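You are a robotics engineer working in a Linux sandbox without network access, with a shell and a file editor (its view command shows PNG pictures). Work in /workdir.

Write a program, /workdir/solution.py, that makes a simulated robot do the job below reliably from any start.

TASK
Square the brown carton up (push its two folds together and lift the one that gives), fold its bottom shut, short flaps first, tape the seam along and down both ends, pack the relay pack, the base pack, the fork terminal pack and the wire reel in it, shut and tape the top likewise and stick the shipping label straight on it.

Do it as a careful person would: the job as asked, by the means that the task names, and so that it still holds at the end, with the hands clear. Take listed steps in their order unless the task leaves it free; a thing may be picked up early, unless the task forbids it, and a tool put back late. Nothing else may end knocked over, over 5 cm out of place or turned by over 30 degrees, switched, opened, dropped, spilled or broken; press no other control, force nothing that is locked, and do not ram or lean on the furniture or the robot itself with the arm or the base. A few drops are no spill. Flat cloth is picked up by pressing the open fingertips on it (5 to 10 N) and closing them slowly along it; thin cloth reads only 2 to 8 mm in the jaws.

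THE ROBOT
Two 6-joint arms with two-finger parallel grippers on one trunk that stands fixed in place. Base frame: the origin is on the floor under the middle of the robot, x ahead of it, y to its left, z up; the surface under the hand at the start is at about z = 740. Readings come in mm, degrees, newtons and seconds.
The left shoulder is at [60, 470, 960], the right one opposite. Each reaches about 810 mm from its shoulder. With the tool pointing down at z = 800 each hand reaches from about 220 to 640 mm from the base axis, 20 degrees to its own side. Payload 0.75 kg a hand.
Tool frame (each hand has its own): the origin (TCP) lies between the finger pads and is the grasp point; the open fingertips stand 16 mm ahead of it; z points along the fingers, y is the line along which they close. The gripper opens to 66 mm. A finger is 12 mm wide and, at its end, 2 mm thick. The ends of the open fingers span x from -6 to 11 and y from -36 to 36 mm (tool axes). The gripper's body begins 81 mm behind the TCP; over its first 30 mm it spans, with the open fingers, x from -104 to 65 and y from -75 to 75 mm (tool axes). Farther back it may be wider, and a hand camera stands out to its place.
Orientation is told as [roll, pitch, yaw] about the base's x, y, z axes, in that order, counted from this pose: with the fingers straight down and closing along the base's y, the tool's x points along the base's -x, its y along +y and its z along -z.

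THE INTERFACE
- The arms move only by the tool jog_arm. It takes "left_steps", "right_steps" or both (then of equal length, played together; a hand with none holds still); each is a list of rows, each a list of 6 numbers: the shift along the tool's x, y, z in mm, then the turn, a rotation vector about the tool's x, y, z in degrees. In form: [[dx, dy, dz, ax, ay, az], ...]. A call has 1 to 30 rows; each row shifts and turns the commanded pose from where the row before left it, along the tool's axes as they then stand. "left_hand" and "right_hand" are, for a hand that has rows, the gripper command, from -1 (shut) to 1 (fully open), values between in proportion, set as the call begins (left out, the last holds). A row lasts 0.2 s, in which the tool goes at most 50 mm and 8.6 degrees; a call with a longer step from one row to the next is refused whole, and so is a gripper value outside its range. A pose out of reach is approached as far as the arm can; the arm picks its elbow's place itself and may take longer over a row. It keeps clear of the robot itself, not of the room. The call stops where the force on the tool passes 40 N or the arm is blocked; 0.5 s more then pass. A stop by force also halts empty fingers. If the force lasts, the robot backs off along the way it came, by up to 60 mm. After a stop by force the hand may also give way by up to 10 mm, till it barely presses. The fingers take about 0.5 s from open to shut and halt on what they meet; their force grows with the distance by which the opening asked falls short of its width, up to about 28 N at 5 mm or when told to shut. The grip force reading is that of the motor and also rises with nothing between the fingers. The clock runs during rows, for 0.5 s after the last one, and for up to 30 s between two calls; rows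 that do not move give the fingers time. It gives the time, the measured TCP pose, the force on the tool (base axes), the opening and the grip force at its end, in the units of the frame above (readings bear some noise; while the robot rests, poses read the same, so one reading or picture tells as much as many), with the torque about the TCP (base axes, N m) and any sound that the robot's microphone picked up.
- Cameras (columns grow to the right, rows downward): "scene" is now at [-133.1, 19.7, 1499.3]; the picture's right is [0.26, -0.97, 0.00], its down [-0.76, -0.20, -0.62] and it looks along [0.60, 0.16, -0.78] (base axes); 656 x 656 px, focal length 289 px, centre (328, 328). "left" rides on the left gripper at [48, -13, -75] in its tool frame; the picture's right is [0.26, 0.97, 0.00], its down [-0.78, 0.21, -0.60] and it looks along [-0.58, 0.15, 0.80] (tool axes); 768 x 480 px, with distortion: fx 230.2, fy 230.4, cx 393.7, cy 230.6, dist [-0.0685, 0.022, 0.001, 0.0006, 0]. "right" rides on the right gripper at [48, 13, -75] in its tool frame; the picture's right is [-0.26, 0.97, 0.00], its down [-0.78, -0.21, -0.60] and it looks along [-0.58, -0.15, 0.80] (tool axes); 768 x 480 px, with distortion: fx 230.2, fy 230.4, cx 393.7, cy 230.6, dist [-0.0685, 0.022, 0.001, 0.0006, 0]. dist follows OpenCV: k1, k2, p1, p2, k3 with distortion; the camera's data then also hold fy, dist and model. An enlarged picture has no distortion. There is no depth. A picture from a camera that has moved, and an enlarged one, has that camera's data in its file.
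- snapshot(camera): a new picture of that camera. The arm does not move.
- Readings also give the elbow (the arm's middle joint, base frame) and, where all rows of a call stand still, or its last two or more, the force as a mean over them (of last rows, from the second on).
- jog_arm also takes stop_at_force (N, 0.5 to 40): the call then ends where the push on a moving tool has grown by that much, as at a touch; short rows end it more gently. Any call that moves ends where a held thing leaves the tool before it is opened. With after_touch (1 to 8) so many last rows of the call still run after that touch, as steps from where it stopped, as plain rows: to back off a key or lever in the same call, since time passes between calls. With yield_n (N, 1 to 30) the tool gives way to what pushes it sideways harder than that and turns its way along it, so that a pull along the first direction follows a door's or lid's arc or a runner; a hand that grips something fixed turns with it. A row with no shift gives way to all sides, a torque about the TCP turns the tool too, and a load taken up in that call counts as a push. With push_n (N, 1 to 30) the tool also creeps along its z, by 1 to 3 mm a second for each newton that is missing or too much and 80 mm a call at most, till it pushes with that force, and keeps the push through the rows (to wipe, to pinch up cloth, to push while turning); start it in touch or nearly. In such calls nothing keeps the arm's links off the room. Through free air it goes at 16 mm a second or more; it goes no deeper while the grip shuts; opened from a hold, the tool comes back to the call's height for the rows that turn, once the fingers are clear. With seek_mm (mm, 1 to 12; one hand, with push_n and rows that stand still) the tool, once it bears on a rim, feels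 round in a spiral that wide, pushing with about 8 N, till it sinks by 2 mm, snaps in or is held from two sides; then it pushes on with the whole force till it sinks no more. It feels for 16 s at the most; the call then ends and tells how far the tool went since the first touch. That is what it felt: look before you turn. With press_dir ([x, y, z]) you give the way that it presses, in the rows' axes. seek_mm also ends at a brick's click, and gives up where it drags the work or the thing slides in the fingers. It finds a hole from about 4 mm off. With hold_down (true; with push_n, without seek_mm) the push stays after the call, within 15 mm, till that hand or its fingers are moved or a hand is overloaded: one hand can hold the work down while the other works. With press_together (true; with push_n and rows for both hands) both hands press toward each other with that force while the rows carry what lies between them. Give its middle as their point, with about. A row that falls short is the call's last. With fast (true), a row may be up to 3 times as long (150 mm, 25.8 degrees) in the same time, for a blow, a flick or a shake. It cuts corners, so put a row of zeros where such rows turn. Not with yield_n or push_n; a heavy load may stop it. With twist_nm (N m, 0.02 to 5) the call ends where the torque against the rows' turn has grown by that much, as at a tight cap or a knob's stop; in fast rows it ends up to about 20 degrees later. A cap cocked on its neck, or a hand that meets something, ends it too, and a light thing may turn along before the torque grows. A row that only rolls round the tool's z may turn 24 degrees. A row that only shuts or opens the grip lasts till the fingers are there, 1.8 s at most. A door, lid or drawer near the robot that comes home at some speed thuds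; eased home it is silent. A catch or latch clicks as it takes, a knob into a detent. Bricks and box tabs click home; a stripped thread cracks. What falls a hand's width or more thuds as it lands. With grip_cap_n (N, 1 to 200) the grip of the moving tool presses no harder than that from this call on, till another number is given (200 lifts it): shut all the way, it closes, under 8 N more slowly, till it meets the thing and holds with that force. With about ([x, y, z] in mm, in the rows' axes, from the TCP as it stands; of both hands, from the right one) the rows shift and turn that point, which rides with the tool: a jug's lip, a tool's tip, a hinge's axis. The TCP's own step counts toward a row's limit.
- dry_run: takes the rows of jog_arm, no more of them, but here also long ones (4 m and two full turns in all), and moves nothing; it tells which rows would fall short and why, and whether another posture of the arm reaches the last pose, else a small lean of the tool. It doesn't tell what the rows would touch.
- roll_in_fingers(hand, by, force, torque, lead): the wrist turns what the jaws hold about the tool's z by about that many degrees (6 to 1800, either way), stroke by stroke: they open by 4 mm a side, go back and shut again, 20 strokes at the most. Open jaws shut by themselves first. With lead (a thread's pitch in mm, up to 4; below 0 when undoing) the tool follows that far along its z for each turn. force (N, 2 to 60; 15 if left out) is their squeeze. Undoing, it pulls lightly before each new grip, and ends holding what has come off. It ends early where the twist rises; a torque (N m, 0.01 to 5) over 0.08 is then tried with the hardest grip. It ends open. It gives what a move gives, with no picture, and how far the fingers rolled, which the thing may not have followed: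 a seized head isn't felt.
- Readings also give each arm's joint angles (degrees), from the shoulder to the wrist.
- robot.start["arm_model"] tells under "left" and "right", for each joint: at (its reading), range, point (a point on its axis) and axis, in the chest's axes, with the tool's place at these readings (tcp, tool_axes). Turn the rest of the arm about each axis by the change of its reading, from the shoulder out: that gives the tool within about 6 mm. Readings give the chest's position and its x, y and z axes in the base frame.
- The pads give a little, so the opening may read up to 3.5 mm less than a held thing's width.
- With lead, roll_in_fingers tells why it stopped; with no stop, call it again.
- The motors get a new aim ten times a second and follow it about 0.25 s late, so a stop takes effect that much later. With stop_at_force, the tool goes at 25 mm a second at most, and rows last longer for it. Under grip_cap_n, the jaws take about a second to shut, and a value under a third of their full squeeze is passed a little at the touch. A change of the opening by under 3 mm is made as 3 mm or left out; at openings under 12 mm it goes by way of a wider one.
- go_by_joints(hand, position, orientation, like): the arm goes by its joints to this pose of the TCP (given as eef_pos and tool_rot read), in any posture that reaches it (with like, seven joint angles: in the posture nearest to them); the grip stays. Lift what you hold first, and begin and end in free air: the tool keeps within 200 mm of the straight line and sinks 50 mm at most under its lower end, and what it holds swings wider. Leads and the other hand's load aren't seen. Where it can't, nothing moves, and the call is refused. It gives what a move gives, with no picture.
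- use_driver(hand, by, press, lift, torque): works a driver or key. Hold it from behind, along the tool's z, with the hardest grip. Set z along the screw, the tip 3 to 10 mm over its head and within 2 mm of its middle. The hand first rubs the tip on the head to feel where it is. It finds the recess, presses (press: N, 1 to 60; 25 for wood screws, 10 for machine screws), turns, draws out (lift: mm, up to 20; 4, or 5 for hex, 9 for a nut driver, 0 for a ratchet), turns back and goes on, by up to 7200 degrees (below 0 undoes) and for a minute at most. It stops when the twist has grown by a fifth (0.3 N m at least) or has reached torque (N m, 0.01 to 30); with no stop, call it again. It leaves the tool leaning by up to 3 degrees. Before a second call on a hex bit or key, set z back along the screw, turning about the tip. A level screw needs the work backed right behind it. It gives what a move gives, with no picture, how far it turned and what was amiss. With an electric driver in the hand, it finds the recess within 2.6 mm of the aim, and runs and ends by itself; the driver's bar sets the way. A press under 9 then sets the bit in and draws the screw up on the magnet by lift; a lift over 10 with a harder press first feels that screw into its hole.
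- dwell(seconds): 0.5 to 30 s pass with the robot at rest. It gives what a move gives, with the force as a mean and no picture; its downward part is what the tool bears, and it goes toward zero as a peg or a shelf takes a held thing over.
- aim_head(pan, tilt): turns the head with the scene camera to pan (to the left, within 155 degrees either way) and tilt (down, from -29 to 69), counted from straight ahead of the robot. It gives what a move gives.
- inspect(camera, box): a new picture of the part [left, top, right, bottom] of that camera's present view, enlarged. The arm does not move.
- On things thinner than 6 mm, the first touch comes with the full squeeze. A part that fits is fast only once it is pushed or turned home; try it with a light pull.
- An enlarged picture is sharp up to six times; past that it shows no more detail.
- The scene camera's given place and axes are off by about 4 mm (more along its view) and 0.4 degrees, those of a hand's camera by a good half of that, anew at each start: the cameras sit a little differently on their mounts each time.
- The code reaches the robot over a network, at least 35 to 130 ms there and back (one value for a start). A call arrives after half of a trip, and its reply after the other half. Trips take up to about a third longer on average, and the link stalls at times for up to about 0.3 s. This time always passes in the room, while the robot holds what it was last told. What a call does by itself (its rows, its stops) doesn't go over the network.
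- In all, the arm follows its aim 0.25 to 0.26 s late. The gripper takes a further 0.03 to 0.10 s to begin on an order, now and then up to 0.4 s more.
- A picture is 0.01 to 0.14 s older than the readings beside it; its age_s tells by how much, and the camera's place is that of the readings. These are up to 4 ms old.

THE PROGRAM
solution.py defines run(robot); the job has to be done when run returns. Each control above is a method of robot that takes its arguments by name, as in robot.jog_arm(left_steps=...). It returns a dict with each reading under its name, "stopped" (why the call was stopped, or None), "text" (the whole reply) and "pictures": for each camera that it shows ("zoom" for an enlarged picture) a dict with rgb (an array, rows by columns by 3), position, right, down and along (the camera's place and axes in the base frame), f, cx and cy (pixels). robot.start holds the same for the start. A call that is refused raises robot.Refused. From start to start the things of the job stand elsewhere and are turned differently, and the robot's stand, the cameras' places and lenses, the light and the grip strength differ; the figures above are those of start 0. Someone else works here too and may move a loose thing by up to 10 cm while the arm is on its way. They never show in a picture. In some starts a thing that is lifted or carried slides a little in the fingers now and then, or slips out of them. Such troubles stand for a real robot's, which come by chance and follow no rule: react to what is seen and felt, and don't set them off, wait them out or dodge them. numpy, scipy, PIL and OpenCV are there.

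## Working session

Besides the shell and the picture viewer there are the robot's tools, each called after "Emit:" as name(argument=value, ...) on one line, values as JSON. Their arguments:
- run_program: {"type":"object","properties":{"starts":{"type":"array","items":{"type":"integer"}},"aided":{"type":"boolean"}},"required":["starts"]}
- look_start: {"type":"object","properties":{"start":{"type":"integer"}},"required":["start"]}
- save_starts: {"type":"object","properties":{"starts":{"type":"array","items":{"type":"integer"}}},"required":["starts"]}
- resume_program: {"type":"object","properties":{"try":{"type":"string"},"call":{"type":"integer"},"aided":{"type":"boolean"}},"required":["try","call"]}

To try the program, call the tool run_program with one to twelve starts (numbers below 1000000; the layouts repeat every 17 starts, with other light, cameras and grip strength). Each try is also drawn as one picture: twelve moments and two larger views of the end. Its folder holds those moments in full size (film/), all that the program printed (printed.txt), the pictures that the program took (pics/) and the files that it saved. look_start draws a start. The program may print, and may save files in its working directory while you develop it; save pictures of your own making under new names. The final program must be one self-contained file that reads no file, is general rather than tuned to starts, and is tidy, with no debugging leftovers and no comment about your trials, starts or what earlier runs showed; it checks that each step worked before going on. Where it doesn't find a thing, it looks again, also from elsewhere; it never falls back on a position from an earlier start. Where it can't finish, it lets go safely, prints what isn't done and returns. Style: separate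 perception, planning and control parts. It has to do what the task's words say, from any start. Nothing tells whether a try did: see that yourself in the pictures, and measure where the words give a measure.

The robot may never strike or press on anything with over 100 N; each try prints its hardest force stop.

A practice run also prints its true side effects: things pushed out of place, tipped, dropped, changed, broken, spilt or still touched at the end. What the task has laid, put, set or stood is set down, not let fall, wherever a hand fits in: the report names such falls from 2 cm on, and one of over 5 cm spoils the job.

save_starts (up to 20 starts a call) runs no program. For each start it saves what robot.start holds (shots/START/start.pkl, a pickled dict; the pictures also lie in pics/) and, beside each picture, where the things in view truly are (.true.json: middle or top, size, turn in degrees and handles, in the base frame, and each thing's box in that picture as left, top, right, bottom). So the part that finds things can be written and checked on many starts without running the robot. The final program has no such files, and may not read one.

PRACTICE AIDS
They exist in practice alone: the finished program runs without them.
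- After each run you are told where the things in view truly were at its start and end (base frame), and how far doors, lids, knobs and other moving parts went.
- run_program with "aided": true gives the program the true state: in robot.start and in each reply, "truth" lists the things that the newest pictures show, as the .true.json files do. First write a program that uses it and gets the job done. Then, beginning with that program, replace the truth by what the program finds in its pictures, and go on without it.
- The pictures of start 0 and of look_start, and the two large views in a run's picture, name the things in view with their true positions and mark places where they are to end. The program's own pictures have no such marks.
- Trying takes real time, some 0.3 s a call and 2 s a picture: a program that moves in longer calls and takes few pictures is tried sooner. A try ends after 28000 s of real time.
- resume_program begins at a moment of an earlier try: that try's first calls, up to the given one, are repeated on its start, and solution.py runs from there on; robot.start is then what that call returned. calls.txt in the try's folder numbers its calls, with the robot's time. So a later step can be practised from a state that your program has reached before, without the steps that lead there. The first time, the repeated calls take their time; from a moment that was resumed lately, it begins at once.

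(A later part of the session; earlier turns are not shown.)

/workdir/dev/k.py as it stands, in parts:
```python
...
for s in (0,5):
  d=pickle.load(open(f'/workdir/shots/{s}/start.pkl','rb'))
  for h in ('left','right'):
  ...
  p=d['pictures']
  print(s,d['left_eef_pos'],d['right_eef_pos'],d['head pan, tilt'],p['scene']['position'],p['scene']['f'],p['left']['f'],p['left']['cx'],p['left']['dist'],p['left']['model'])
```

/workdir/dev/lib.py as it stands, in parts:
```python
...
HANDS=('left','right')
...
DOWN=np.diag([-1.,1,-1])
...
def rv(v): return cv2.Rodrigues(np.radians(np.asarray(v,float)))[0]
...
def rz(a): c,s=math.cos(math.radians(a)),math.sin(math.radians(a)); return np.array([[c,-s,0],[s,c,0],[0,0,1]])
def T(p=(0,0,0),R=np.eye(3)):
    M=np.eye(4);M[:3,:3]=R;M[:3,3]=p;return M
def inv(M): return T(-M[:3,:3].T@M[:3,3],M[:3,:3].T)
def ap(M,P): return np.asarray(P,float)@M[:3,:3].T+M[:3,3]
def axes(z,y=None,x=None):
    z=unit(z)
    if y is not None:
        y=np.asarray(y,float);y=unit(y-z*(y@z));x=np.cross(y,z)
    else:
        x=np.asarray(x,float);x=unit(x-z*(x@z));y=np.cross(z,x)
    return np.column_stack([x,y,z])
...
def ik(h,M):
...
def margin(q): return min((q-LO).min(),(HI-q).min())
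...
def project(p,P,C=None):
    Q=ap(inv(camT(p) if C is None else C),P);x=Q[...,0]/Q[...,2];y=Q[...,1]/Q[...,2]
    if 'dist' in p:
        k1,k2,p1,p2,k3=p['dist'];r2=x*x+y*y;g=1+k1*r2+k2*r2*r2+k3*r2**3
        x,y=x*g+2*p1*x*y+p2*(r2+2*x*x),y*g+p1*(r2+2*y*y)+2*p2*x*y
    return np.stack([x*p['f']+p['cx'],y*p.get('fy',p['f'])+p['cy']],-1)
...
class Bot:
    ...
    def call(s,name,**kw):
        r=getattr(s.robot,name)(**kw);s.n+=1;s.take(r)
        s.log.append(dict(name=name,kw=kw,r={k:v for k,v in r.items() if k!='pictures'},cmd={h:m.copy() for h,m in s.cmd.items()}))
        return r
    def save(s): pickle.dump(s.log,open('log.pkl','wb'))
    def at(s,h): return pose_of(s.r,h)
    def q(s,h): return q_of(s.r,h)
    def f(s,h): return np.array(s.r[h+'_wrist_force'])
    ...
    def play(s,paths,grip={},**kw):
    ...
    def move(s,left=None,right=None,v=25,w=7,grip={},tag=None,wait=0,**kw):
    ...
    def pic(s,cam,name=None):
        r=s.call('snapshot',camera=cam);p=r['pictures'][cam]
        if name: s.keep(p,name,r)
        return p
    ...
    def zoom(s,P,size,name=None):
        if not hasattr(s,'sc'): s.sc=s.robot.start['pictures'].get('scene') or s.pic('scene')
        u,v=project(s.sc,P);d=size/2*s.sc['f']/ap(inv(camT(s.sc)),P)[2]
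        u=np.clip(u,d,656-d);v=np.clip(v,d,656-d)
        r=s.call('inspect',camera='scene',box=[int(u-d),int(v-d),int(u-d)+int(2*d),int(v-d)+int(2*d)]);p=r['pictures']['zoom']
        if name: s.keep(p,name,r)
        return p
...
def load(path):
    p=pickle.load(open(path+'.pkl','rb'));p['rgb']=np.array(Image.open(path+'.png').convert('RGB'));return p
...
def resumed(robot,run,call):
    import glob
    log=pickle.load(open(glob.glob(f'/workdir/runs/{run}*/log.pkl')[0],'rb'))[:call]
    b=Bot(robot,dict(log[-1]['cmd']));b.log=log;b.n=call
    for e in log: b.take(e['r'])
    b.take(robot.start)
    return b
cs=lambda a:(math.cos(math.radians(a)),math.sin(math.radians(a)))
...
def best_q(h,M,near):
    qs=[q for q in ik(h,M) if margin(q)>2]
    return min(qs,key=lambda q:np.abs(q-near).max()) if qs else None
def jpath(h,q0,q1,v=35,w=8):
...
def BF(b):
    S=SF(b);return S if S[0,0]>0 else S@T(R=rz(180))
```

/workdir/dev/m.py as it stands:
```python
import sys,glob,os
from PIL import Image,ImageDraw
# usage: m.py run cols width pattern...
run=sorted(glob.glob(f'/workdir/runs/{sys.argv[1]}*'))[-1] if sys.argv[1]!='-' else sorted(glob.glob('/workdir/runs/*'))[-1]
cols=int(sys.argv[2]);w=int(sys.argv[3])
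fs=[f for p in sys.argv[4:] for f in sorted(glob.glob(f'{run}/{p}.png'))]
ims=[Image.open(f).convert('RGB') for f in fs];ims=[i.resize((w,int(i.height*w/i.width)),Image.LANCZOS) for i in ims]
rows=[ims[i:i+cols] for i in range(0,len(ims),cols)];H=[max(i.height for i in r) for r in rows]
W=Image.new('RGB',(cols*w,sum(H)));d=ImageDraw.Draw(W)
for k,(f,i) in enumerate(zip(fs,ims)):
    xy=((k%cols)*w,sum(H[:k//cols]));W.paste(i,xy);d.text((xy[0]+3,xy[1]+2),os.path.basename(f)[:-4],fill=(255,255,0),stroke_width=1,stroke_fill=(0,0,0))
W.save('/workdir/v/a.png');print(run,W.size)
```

Emit:
resume_program(try="055_start10", call=171, aided=true)

```text
start 10: the program crashed; ended at 377 s after 3 calls; force stops 0; side effects: spares label is still touched; picture: runs/056_start10/film.png
truly, at the start (base frame, mm): brown carton middle [475.0, -16.0, 742.0], turned -96.0 degrees; relay pack middle [403.0, 147.0, 759.0], turned -83.0 degrees; brown carton inside top [430.0, -11.0, 818.0], turned -96.0 degrees; base pack middle [348.0, 294.0, 757.0], turned -166.0 degrees; fork terminal pack middle [436.0, 254.0, 755.0], turned -13.0 degrees; wire reel middle [490.0, 353.0, 758.0], turned 61.0 degrees; shipping label middle [575.0, 216.0, 815.0], turned -96.0 degrees; brown carton front bottom flap middle [386.0, -6.0, 742.0], turned to 0.0 degrees (shut 90.0, open 0.0); brown carton left bottom flap middle [394.0, 28.0, 748.0], turned to 0.0 degrees (shut 90.0, open 0.0); brown carton back bottom flap middle [371.0, -156.0, 751.0], turned to 0.0 degrees (shut 90.0, open 0.0); brown carton left wall middle [479.0, 19.0, 748.0], turned to 2.0 degrees (shut 90.0, open 0.0); brown carton back wall middle [459.0, -165.0, 751.0], turned to 178.0 degrees (shut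 90.0, open 0.0); label feeder middle [601.0, 214.0, 777.0], turned -96.0 degrees; brown carton left top flap middle [563.0, 10.0, 748.0], turned to 0.0 degrees (shut 90.0, open 0.0); brown carton front top flap middle [563.0, -25.0, 742.0], turned to 0.0 degrees (shut 90.0, open 0.0); brown carton back top flap middle [547.0, -174.0, 751.0], turned to 0.0 degrees (shut 90.0, open 0.0)
truly, at the end (base frame, mm): brown carton middle [384.0, -131.0, 866.0], turned -23.0 degrees; relay pack middle [410.0, 329.0, 759.0], turned -91.0 degrees; brown carton inside top [413.0, -60.0, 911.0], turned -23.0 degrees; base pack middle [322.0, 367.0, 757.0], turned -130.0 degrees; fork terminal pack middle [440.0, 387.0, 755.0], turned -1.0 degrees; wire reel middle [490.0, 353.0, 758.0], turned 61.0 degrees; shipping label middle [449.0, -3.0, 995.0], turned -111.0 degrees; brown carton back bottom flap middle [430.0, -25.0, 916.0], turned to 90.4 degrees (shut 90.0, open 0.0); brown carton left bottom flap middle [346.0, -33.0, 912.0], turned to 90.7 degrees (shut 90.0, open 0.0); brown carton front bottom flap middle [398.0, -96.0, 917.0], turned to 90.3 degrees (shut 90.0, open 0.0); brown carton back wall middle [445.0, 10.0, 866.0], turned to 90.9 degrees (shut 90.0, open 0.0); brown carton left wall middle [311.0, -18.0, 866.0], turned to 89.1 degrees (shut 90.0, open 0.0); red tape gun middle [472.0, -415.0, 769.0], turned 4.0 degrees; brown carton back top flap middle [443.0, 4.0, 777.0], turned to 8.3 degrees (shut 90.0, open 0.0); brown carton left top flap middle [312.0, -18.0, 781.0], turned to 1.4 degrees (shut 90.0, open 0.0); brown carton front top flap middle [384.0, -131.0, 778.0], turned to 0.7 degrees (shut 90.0, open 0.0)
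truly, parts that move: brown carton front bottom flap turns from 90 (shut) to 0 (open) degrees: 0 at the start, 0 to 90.3 on the way, 90.3 at the end; brown carton left bottom flap turns from 90 (shut) to 0 (open) degrees: 0 at the start, 0 to 90.7 on the way, 90.7 at the end; brown carton back bottom flap turns from 90 (shut) to 0 (open) degrees: 0 at the start, 0 to 90.4 on the way, 90.4 at the end; brown carton left wall turns from 90 (shut) to 0 (open) degrees: 2 at the start, 2 to 89.1 on the way, 89.1 at the end; brown carton back wall turns from 90 (shut) to 0 (open) degrees: 178 at the start, 90.9 to 178 on the way, 90.9 at the end; brown carton left top flap turns from 90 (shut) to 0 (open) degrees: 0 at the start, 0 to 1.4 on the way, 1.4 at the end; brown carton front top flap turns from 90 (shut) to 0 (open) degrees: 0 at the start, 0 to 0.7 on the way, 0.7 at the end; brown carton back top flap turns from 90 (shut) to 0 (open) degrees: 0 at the start, 0 to 8.3 on the way, 8.3 at the end
  ! 172 ['left hand out of reach, approached as far as the arm can: row 27 (row 27: joint 6 at its end (1 is at the shoulder); short by 8.0 mm and 1.0 degrees)']
goj it found no way there; nothing moved
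Traceback (most recent call last):
  File "/workdir/dev/lib.py", line 121, in play
    try: goj(s,h,s.cmd[h])
         ~~~^^^^^^^^^^^^^^
  File "/workdir/dev/lib.py", line 198, in goj
    r=b.call('go_by_joints',hand=h,position=[float(v) for v in M[:3,3]],orientation=[float(v) for v in rpy(M)],like=[float(v) for v in np.insert(q,2,0)]);b.cmd[h]=M
  File "/workdir/dev/lib.py", line 86, in call
    r=getattr(s.robot,name)(**kw);s.n+=1;s.take(r)
Refused: it found no way there; nothing moved

During handling of the above exception, another exception occurred:

Traceback (most recent call last):
  File "solution.py", line 11, in run
    b.move(left=[T((-60,0,150))@b.cmd['left'],P(-30,120)],v=15);st('above');b.zoom(c,400,'a0')
    ~~~~~~^^^^^^^^^^^^^^^^^^^^^^^^^^^^^^^^^^^^^^^^^^^^^^^^^^^^^
  File "/workdir/dev/lib.py", line 136, in move
    r=s.play(paths,grip,**kw)
  File "/workdir/dev/lib.py", line 122, in play
    except Exception as e: print('goj',e);goj(s,h,s.at(h));break
                                          ~~~^^^^^^^^^^^^^
  File "/workdir/dev/lib.py", line 198, in goj
    r=b.call('go_by_joints',hand=h,position=[float(v) for v in M[:3,3]],orientation=[float(v) for v in rpy(M)],like=[float(v) for v in np.insert(q,2,0)]);b.cmd[h]=M
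  File "/workdir/dev/lib.py", line 86, in call
    r=getattr(s.robot,name)(**kw);s.n+=1;s.take(r)
Refused: it found no way there; nothing moved
```

```bash
cd /workdir; python3 dev/m.py - 4 420 'a?' 'h[1-4]'
```

```text
Traceback (most recent call last):
AttributeError: '_idat' object has no attribute 'fileno'

During handling of the above exception, another exception occurred:

Traceback (most recent call last):
  File "/workdir/dev/m.py", line 12, in <module>
    W.save('/workdir/v/a.png');print(run,W.size)
    ~~~~~~^^^^^^^^^^^^^^^^^^^^
ValueError: cannot write empty image
```

View /workdir/v/a.png

```bash
cd /workdir; cat > solution.py <<'E'
import sys; sys.path.insert(0,'/workdir/dev')
from tp import *
def run(robot):
    b=resumed(robot,'051',156)
    try:
        B=BF(b);t=b.truth['shipping label']
        L=T(t['centre'],rz(t['yaw']+90))
        def st(tag): t=b.truth['shipping label'];print(tag,ap(inv(B),t['centre']),t['yaw'],t['tilt'],t['foot_top_z'],t['n']==b.n,b.r['left_opening'],ap(inv(B),b.at('left')[:3,3]))
        def R(a,s=-1): return axes((cs(a)[0],0,-cs(a)[1]),x=(0,s,0))
        P=lambda x,z,a=25:B@T((x,38,178+z),R(a))
        print(ik('left',P(-30,120)),ik('left',P(-50,-70)))
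        M=L@T((-110,0,70),R(25))
        b.play({'left':jpath('left',best_q('left',b.cmd['left'],b.q('left')),ik('left',T((0,0,80))@M)[1])},grip={'left':40})
        b.move(left=[M,L@T((-100,0,8),R(25))],v=10,tag='pre');print(b.q('left'))
        b.move(left=L@T((-56,0,8),R(25)),v=6,tag='in')
        b.move(grip={'left':0},wait=8,grip_cap_n=10);st('shut');b.pic('left','h0')
        b.move(left=[L@T((-70,0,45),R(25)),L@T((-110,0,120),R(25))],v=6,tag='lift');st('lift')
        c=ap(B,(0,30,180))
        b.move(left=[T((-60,0,150))@b.cmd['left'],P(-30,120)],v=15);st('above');b.zoom(c,400,'a0');print(b.n)
        for i,(x,z) in enumerate(((-30,75),(-36,55),(-44,35),(-47,18))):
            b.move(left=P(x,z),v=4);st(z)
        b.zoom(c,400,'a1');b.pic('left','h1');print(b.n)
        b.move(grip={'left':8},wait=4);st('open');b.pic('left','h2')
        b.move(left=P(-85,35),v=4);st('back');b.zoom(c,400,'a2');b.pic('left','h3')
        b.move(left=[P(-110,100),T((50,150,0))@P(-110,150)],v=10);st('away');b.zoom(c,400,'a3');print(b.n)
    finally: b.save()
E
```

```text
(no output)
```

Emit:
resume_program(try="051_start10", call=156, aided=true)

```text
start 10: the program ran to its end; ended at 396 s after 21 calls; force stops 0; side effects: none; picture: runs/057_start10/film.png
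truly, at the start (base frame, mm): brown carton middle [475.0, -16.0, 742.0], turned -96.0 degrees; relay pack middle [403.0, 147.0, 759.0], turned -83.0 degrees; brown carton inside top [430.0, -11.0, 818.0], turned -96.0 degrees; base pack middle [348.0, 294.0, 757.0], turned -166.0 degrees; fork terminal pack middle [436.0, 254.0, 755.0], turned -13.0 degrees; wire reel middle [490.0, 353.0, 758.0], turned 61.0 degrees; shipping label middle [575.0, 216.0, 815.0], turned -96.0 degrees; brown carton front bottom flap middle [386.0, -6.0, 742.0], turned to 0.0 degrees (shut 90.0, open 0.0); brown carton left bottom flap middle [394.0, 28.0, 748.0], turned to 0.0 degrees (shut 90.0, open 0.0); brown carton back bottom flap middle [371.0, -156.0, 751.0], turned to 0.0 degrees (shut 90.0, open 0.0); brown carton left wall middle [479.0, 19.0, 748.0], turned to 2.0 degrees (shut 90.0, open 0.0); brown carton back wall middle [459.0, -165.0, 751.0], turned to 178.0 degrees (shut 90.0, open 0.0); label feeder middle [601.0, 214.0, 777.0], turned -96.0 degrees; brown carton left top flap middle [563.0, 10.0, 748.0], turned to 0.0 degrees (shut 90.0, open 0.0); brown carton front top flap middle [563.0, -25.0, 742.0], turned to 0.0 degrees (shut 90.0, open 0.0); brown carton back top flap middle [547.0, -174.0, 751.0], turned to 0.0 degrees (shut 90.0, open 0.0)
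truly, at the end (base frame, mm): brown carton middle [365.0, -122.0, 866.0], turned -21.0 degrees; relay pack middle [410.0, 329.0, 759.0], turned -91.0 degrees; brown carton inside top [393.0, -51.0, 911.0], turned -21.0 degrees; base pack middle [322.0, 367.0, 757.0], turned -130.0 degrees; fork terminal pack middle [440.0, 387.0, 755.0], turned -1.0 degrees; wire reel middle [490.0, 353.0, 758.0], turned 61.0 degrees; shipping label middle [422.0, -20.0, 919.0], turned -112.0 degrees; brown carton back bottom flap middle [409.0, -15.0, 917.0], turned to 90.3 degrees (shut 90.0, open 0.0); brown carton left bottom flap middle [325.0, -24.0, 913.0], turned to 90.3 degrees (shut 90.0, open 0.0); red tape gun middle [472.0, -415.0, 769.0], turned 4.0 degrees; brown carton back wall middle [423.0, 20.0, 866.0], turned to 90.9 degrees (shut 90.0, open 0.0); brown carton left wall middle [290.0, -10.0, 866.0], turned to 89.1 degrees (shut 90.0, open 0.0); brown carton front bottom flap middle [379.0, -87.0, 917.0], turned to 90.2 degrees (shut 90.0, open 0.0); brown carton right bottom flap middle [462.0, -77.0, 913.0], turned to 90.6 degrees (shut 90.0, open 0.0); brown carton left top flap middle [290.0, -11.0, 781.0], turned to 1.4 degrees (shut 90.0, open 0.0); brown carton right wall middle [498.0, -92.0, 866.0], turned to 89.1 degrees (shut 90.0, open 0.0)
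truly, parts that move: brown carton front bottom flap turns from 90 (shut) to 0 (open) degrees: 0 at the start, 0 to 90.3 on the way, 90.2 at the end; brown carton left bottom flap turns from 90 (shut) to 0 (open) degrees: 0 at the start, 0 to 90.7 on the way, 90.3 at the end; brown carton back bottom flap turns from 90 (shut) to 0 (open) degrees: 0 at the start, 0 to 90.4 on the way, 90.3 at the end; brown carton left wall turns from 90 (shut) to 0 (open) degrees: 2 at the start, 2 to 89.1 on the way, 89.1 at the end; brown carton back wall turns from 90 (shut) to 0 (open) degrees: 178 at the start, 90.9 to 178 on the way, 90.9 at the end; brown carton left top flap turns from 90 (shut) to 0 (open) degrees: 0 at the start, 0 to 1.4 on the way, 1.4 at the end; brown carton front top flap turns from 90 (shut) to 0 (open) degrees: 0 at the start, 0 to 0.9 on the way, 0.9 at the end; brown carton back top flap turns from 90 (shut) to 0 (open) degrees: 0 at the start, 0 to 8.3 on the way, 8.3 at the end
[array([  67.2,   21.5,   86.9,  -72.8,   41.8, -179.9]), array([ 67.2,  21.5,  86.9, 107.2, -41.8,   0.1])] [array([  69.1,   39.1,   98.9, -105.4,   43. , -135.4]), array([ 69.1,  39.1,  98.9,  74.6, -43. ,  44.6])]
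#158 pre t358 l p[469.3 230.3 814. ] e[-7.2  2.8 -9. ] re[ 0.9  0.9 -0.2] F[-5.3  3.7  5.1] o40.5
[ 43.8  32.4 126.3  47.9 -48.2  71.6]
#159 in t360 l p[513.8 226.3 813.9] e[-6.5  3.4 -9.1] re[0.4 0.8 0.1] F[-6.3  3.7  4.7] o40.5
shut [ 42.5 318.7  75. ] -96.0 0 [814.0, 816.0] True 5.8 [-13.7 304.6  80.8]
#162 lift t370 l p[467.6 232.4 920.7] e[  1.    3.9 -14.3] re[0.8 0.8 0.7] F[ 6.8 -5.1 -5.9] o0.2
lift [-16.  303.1 146. ] -96.0 39 [852.0, 920.0] True 0.2 [-63.5 291.3 180.7]
above [ 19.2  43.7 252. ] -113.0 39 [958.0, 1025.0] True 0.2 [-31.2  43.5 282.9]
164
75 [ 22.   39.5 214. ] -113.0 39 [921.0, 987.0] True 0.2 [-28.3  40.4 245.6]
55 [ 22.6  40.8 202. ] -113.0 26 [918.0, 967.0] True 0.2 [-32.8  42.5 225.4]
35 [ 16.7  39.4 192. ] -113.0 14 [918.0, 946.0] True 0.2 [-41.6  41.  205.7]
18 [ 15.7  39.  186. ] -113.0 2 [918.0, 935.0] True 0.2 [-43.2  41.4 194.1]
170
open [ 14.4  39.6 184. ] -113.0 5 [918.0, 930.0] True 8.5 [-43.4  41.4 193.9]
back [ -8.8  40.7 179. ] -112.0 1 [918.0, 920.0] True 8.5 [-83.2  41.7 193.4]
away [ -8.8  40.7 179. ] -112.0 1 [918.0, 920.0] True 8.5 [-121.   193.4  316. ]
177
```

```bash
cd /workdir; python3 dev/m.py - 4 420 'a?' 'h[0-4]'
```

```text
/workdir/runs/057_start10 (1680, 682)
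```

View /workdir/v/a.png

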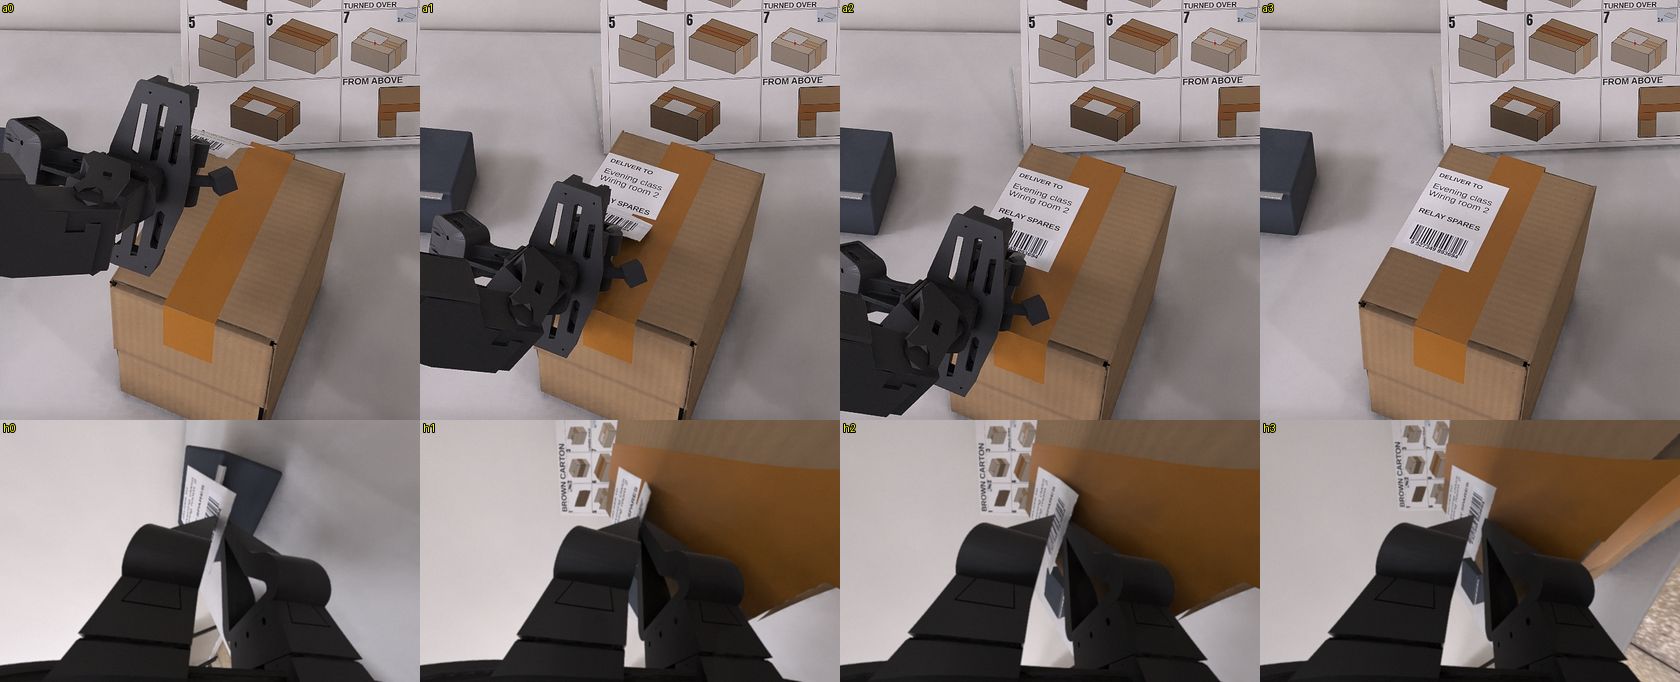

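```bash
cd /workdir
cat > dev/t.py <<'E'
import sys;sys.path.insert(0,'/workdir/dev')
from lib import *
ims=[]
for s in range(17):
    r=pickle.load(open(f'/workdir/shots/{s}/start.pkl','rb'));p=r['pictures']['scene']
    xs=np.arange(1000,100,-4.5);ys=np.arange(850,-950,-4.5)
    P=np.stack(np.broadcast_arrays(xs[:,None],ys[None],740.),-1);uv=project(p,P).astype(np.float32)
    im=cv2.remap(p['rgb'],uv[...,0],uv[...,1],cv2.INTER_LINEAR)
    for y in (-500,0,500): cv2.line(im,(int((850-y)/4.5),0),(int((850-y)/4.5),200),(0,255,255),1)
    for x in (250,500,750): cv2.line(im,(0,int((1000-x)/4.5)),(400,int((1000-x)/4.5)),(0,255,255),1)
    cv2.putText(im,str(s),(3,15),0,.5,(255,255,0),2);ims.append(im);print(s,r['head pan, tilt'],p['position'],round(p['f']),r['chest position'])
ims+=[ims[0]*0]*3
Image.fromarray(np.vstack([np.hstack(ims[i:i+4]) for i in range(0,20,4)])).save('/workdir/v/a.png')
E
python3 dev/t.py; cat dev/fit0.py dev/fit1.py
```

```text
0 [14.9, 51.4] [-133.1   19.7 1499.3] 289 [0.1, 0.1, 960.1]
1 [-2.3, 59.0] [-138.7   -2.7 1489.7] 285 [0.0, -0.0, 960.1]
2 [-1.8, 50.5] [-129.7   -2.4 1500.5] 296 [0.1, -0.0, 959.9]
3 [-1.8, 52.9] [-132.    -2.4 1497.3] 321 [-0.3, -0.1, 960.0]
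4 [-2.5, 57.8] [-137.3   -3.  1491.2] 320 [-0.2, -0.0, 959.9]
5 [-1.2, 47.1] [-126.7   -1.7 1505.1] 266 [-0.1, 0.0, 960.1]
6 [-6.8, 46.2] [-126.3   -9.5 1506.5] 251 [0.0, -0.1, 960.0]
7 [10.5, 51.3] [-131.7   13.9 1499.5] 246 [-0.1, -0.1, 959.9]
8 [-14.1, 55.6] [-136.9  -17.6 1493.8] 296 [0.0, -0.1, 959.8]
9 [-7.3, 54.1] [-133.9   -9.3 1495.7] 246 [0.1, 0.1, 959.8]
10 [1.0, 41.9] [-122.4    1.5 1512.8] 249 [0.0, 0.1, 960.0]
11 [-7.8, 48.1] [-128.2  -10.7 1503.8] 269 [-0.1, 0.1, 960.0]
12 [-3.9, 61.4] [-141.6   -4.4 1486.8] 265 [0.2, -0.0, 959.9]
13 [3.9, 48.1] [-127.6    5.5 1503.8] 304 [-0.0, 0.1, 959.8]
14 [-5.0, 42.0] [-122.8   -7.4 1512.6] 257 [0.0, 0.0, 960.0]
15 [-10.8, 54.7] [-135.2  -13.7 1495. ] 257 [-0.0, 0.2, 960.1]
16 [-4.7, 55.4] [-134.8   -5.8 1494.2] 304 [-0.1, 0.0, 959.8]
from lib import *
import glob,sys
from scipy.optimize import least_squares
from scipy.ndimage import map_coordinates, gaussian_filter1d
def chroma(rgb):
    f=cv2.GaussianBlur(rgb.astype(np.float32),(0,0),.7)+12
    return np.log(f[...,0]/f[...,2])
def flat_edges():
    # counter-clockwise seen from above: inside on the left
    S=[((-125,-256,9),(-50,-256,9)),((-50,-260,9),(50,-260,9)),((50,-256,9),(125,-256,9)),((125,-256,12),(125,-44,12)),((122,-36,11),(122,106,7)),((122,106,5),(50,106,5)),((50,110,5),(-50,110,5)),((-50,106,5),(-122,106,5)),((-125,106,3),(-125,-36,3)),((-125,-44,9),(-125,-256,9))]
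    P=[];D=[]
    for a,b in S:
        a,b=A(*a),A(*b);n=int(np.linalg.norm(b-a)/8)
        for t in (np.arange(n)+.5)/n: P.append(a+(b-a)*t);D.append(unit(b-a))
    return np.array(P),np.array(D)
def d6(x): return T(x[:3],rv(x[3:]))
def match(p,img,C,P,D,rad):
    uv=project(p,P,C);t=project(p,P+D,C)-uv;t/=np.linalg.norm(t,axis=1,keepdims=True);n=np.c_[-t[:,1],t[:,0]]
    s=np.arange(-rad-3,rad+3.1,.5);g=uv[:,None]+n[:,None]*s[None,:,None]
    v=map_coordinates(img,[g[...,1],g[...,0]],order=1,cval=np.nan)
    d=-gaussian_filter1d(v,2,axis=1,order=1)[:,6:-6];s=s[6:-6];d=np.nan_to_num(d)
    k=(np.minimum(d,.045)*np.exp(-.5*(s/rad)**2)+d*.2).argmax(1);ok=(d[np.arange(len(d)),k]>.02)&(ap(inv(C),P)[:,2]>30)
    k=np.clip(k,1,len(s)-2);i=np.arange(len(d));den=d[i,k-1]-2*d[i,k]+d[i,k+1]
    o=s[k]+.25*np.clip((d[i,k-1]-d[i,k+1])/np.minimum(den,-1e-6),-2,2)
    return ok,uv+n*o[:,None],n
def truth0(run):
    import json
    k=int(run.split('start')[-1].strip('/'))%17
    return [t for c in ('scene','left','right') for t in json.load(open(f'/workdir/shots/{k}/pics/000_{c}.true.json'))['things']]
def true_flat(tr):
    ref={'brown carton':(0,0),'brown carton left wall':(0,35),'brown carton back wall':(0,-150),'brown carton back bottom flap':(-88.5,-150),'brown carton back top flap':(88.5,-150),'brown carton front bottom flap':(-88.5,0),'brown carton front top flap':(88.5,0),'brown carton left bottom flap':(-85,35),'brown carton left top flap':(85,35)}
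    a=np.array([ref[t['name']] for t in tr if t['name'] in ref]);b=np.array([t['centre'][:2] for t in tr if t['name'] in ref])
    x=least_squares(lambda x:(a@rz(x[2])[:2,:2].T+x[:2]-b).ravel(),[400,0,0]).x
    return T((x[0],x[1],740),rz(x[2]))
if __name__=='__main__':
  for run in sys.argv[1:]:
    F=true_flat(truth0(run));P,D=flat_edges();P=ap(F,P);D=D@F[:3,:3].T
    out=[];ims=[]
    for f in sorted(glob.glob(run+'/[lr]??.png')):
        p=load(f[:-4]);h='left' if f[-7]=='l' else 'right';img=chroma(p['rgb']);C0=camT(p);x=np.zeros(6)
        for rad in (30,30,20,12,6,3,3):
            ok,uv,n=match(p,img,C0@d6(x),P,D,rad)
            fn=lambda x:np.r_[((project(p,P[ok],C0@d6(x))-uv[ok])*n[ok]).sum(1),x[:3]/10*rad/10]
            r=least_squares(fn,x,loss='cauchy',f_scale=rad/4);x=r.x
        M=pose_of(p['r'],h);Mt=C0@d6(x)@inv(C0)@M
        good=(abs(r.fun)<1).sum()
        print(f[-7:-4],good,q_of(p['r'],h),Mt[:3,3]-M[:3,3],logr(M[:3,:3].T@Mt[:3,:3]))
        out.append(dict(h=h,p={k:v for k,v in p.items() if k!='rgb'},P=P[ok],uv=uv[ok],n=n[ok],good=good,Mt=Mt))
        im=p['rgb'].copy()
        for C,c in ((C0,(255,0,0)),(C0@d6(x),(0,255,0))):
            for u in project(p,P,C): cv2.circle(im,tuple(np.clip(u,-999,999).round().astype(int)),1,c,-1)
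        ims.append(im[:320,140:620])
    pickle.dump(out,open(run+'/fit.pkl','wb'))
    Image.fromarray(np.vstack([np.hstack(ims[i:i+3]) for i in (0,3)])).save('/workdir/v/a.png')
from fit0 import *
def jac(h,q):
    q=q*SG[h];R0=rz(q[0]);R1=R0@ry(q[1]);e=SH[h]+R1@A(59.55,0,300);R2=R1@ry(q[2]);w=e+R2@A(0,0,300);R3=R2@rz(q[3]);R4=R3@ry(q[4])
    return [SH[h],SH[h],e,w,w,w],np.array([Z,R0[:,1],R0[:,1],R2[:,2],R3[:,1],R4[:,2]])*SG[h][:,None]
def grav(h,q):
    M,e,w=fk(h,q,True);o,a=jac(h,q)
    ms=[(1,.79,SH[h]*.3+e*.7),(2,.32,e*.65+w*.35),(3,.41,e*.16+w*.84),(4,.11,w+M[:3,2]*46),(5,.6,ap(M,(-8,0,-90)))]
    return np.array([sum(np.cross(p-o[j],(0,0,-9.81e-3*m))@a[j] for k,m,p in ms if k>=j) for j in range(6)])
if __name__=='__main__':
 np.set_printoptions(precision=2)
 for run in sys.argv[1:]:
  D=[d for d in pickle.load(open(run+'/fit.pkl','rb')) if d['good']>95];F=true_flat(truth0(run))
  for d in D:
    r=d['p']['r'];h=d['h'];d['M']=pose_of(r,h);d['q']=q_of(r,h);d['g']=grav(h,d['q']);d['cam']=inv(d['M'])@camT(d['p']);d['L']=ap(inv(F),d['P'])
  print(np.mean([d['cam'] for d in D],0)[:3].round(4).tolist(), np.abs([fk(h,d['q'])[:3,3]-d['M'][:3,3] for d in D]).max(0))
  def model(x,d):
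    q=d['q']+x[:6]+x[6:12]*d['g']+x[12:18]*np.tanh(d['g']/.02)+x[34:40]*np.sin(np.radians(d['q']))+x[40:46]*np.cos(np.radians(d['q']))
    return T(SH[h])@d6(x[28:34])@T(-SH[h])@fk(h,q)
  def res(x,split=False):
    o=[]
    for d in D:
        P=ap(F,(d['L']-(0,-75,0))*(1+x[24]/125,1+x[25]/185,1)+(0,-75,0));p=dict(d['p']);p['f']*=1+x[27]/100;p['fy']*=1+x[27]/100
        o.append(((project(p,P,model(x,d)@d['cam']@d6(x[18:24]))-d['uv'])*d['n']).sum(1)+x[26])
    return o if split else np.concatenate(o)
  base=list(range(6))+list(range(18,28))
  for name,idx in [('off',base),('+flex',base+list(range(7,12))),('+lash',base+list(range(7,18))),('+base',base+list(range(7,18))+list(range(28,34))),('+ecc',base+list(range(7,18))+list(range(34,46)))]:
    def full(y): x=np.zeros(46);x[idx]=y;return x
    r=least_squares(lambda y:np.r_[res(full(y)),y*.3],np.zeros(len(idx)));r=least_squares(lambda y:np.r_[res(full(y)),y*.3],r.x,loss='cauchy',f_scale=.7);x=full(r.x)
    print(name,round(r.cost),np.median(abs(r.fun)).round(3),'off',x[:6],'flex',x[7:12],'lash',x[13:18],'cam',x[18:24],'dims',x[24:28],x[28:] if len(idx)>27 else '')
```

View /workdir/v/a.png

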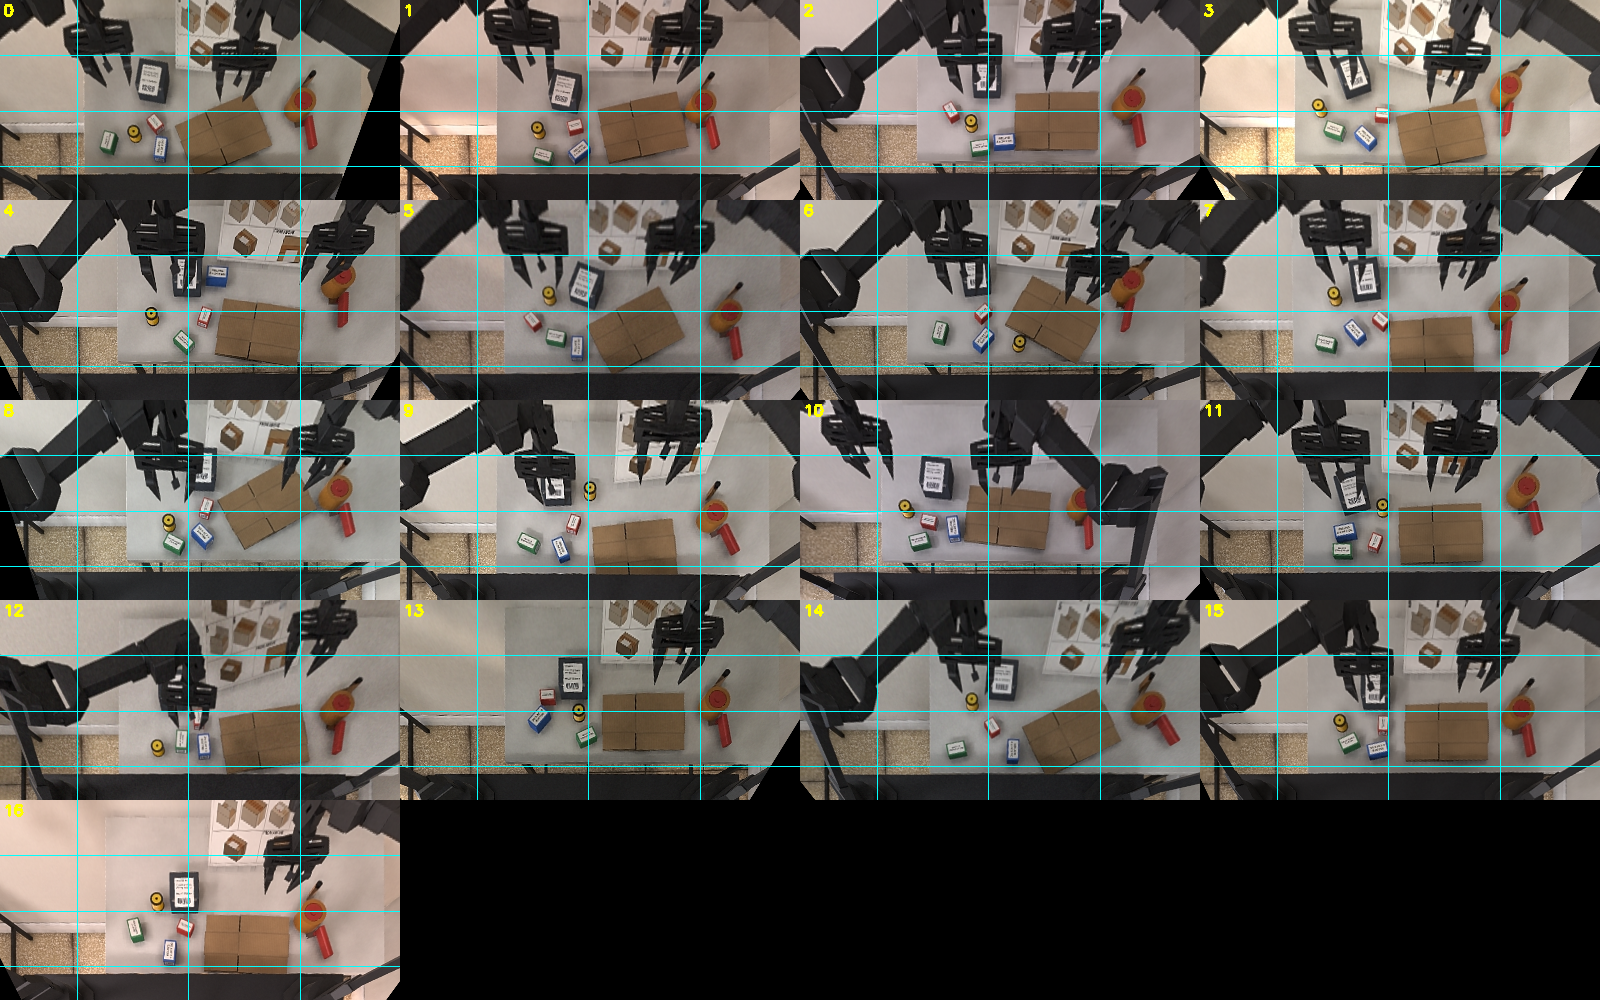

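```bash
cd /workdir
cat > solution.py <<'E'
import sys; sys.path.insert(0,'/workdir/dev')
from tp import *
def run(robot):
    b=Bot(robot);rng=np.random.default_rng(1)
    try:
        q={h:best_q(h,b.cmd[h],b.q(h)) for h in HANDS};D=[]
        def go(n):
            b.play({h:jpath(h,q[h],n[h]) for h in HANDS})
            for h in HANDS: D.append((h,q[h],n[h],best_q(h,b.at(h),b.q(h)),b.f(h)));q[h]=n[h]
        for i in range(24):
            n={}
            for h,s in (('left',1),('right',-1)):
                while 1:
                    M=T((rng.uniform(280,520),s*rng.uniform(180,420),rng.uniform(930,1100)),rv(rng.uniform(-35,35,3)*(1,1,2.5))@DOWN);k=ik(h,M)
                    if k and margin(k[0])>15: n[h]=k[0];break
            go(n)
            if i%4==0: go(n)
            if i%2: go({h:q[h]+rng.uniform(-3,3,6) for h in HANDS})
        pickle.dump(D,open('D.pkl','wb'))
        print(robot.dry_run(left_steps=[[0,0,-5,0,0,0]])['text'])
        r=robot.jog_arm(left_steps=[[0,0,-3,0,0,0],[0,0,3,0,0,0]]*3,stop_at_force=.5);print(r['stopped'],r['clock'],b.r['clock'])
        r=robot.jog_arm(left_steps=[[0,0,-12,0,0,0],[0,0,12,0,0,0]]*2,stop_at_force=.5);print(r['text'])
    finally: b.save()
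E
```

```text
(no output)
```

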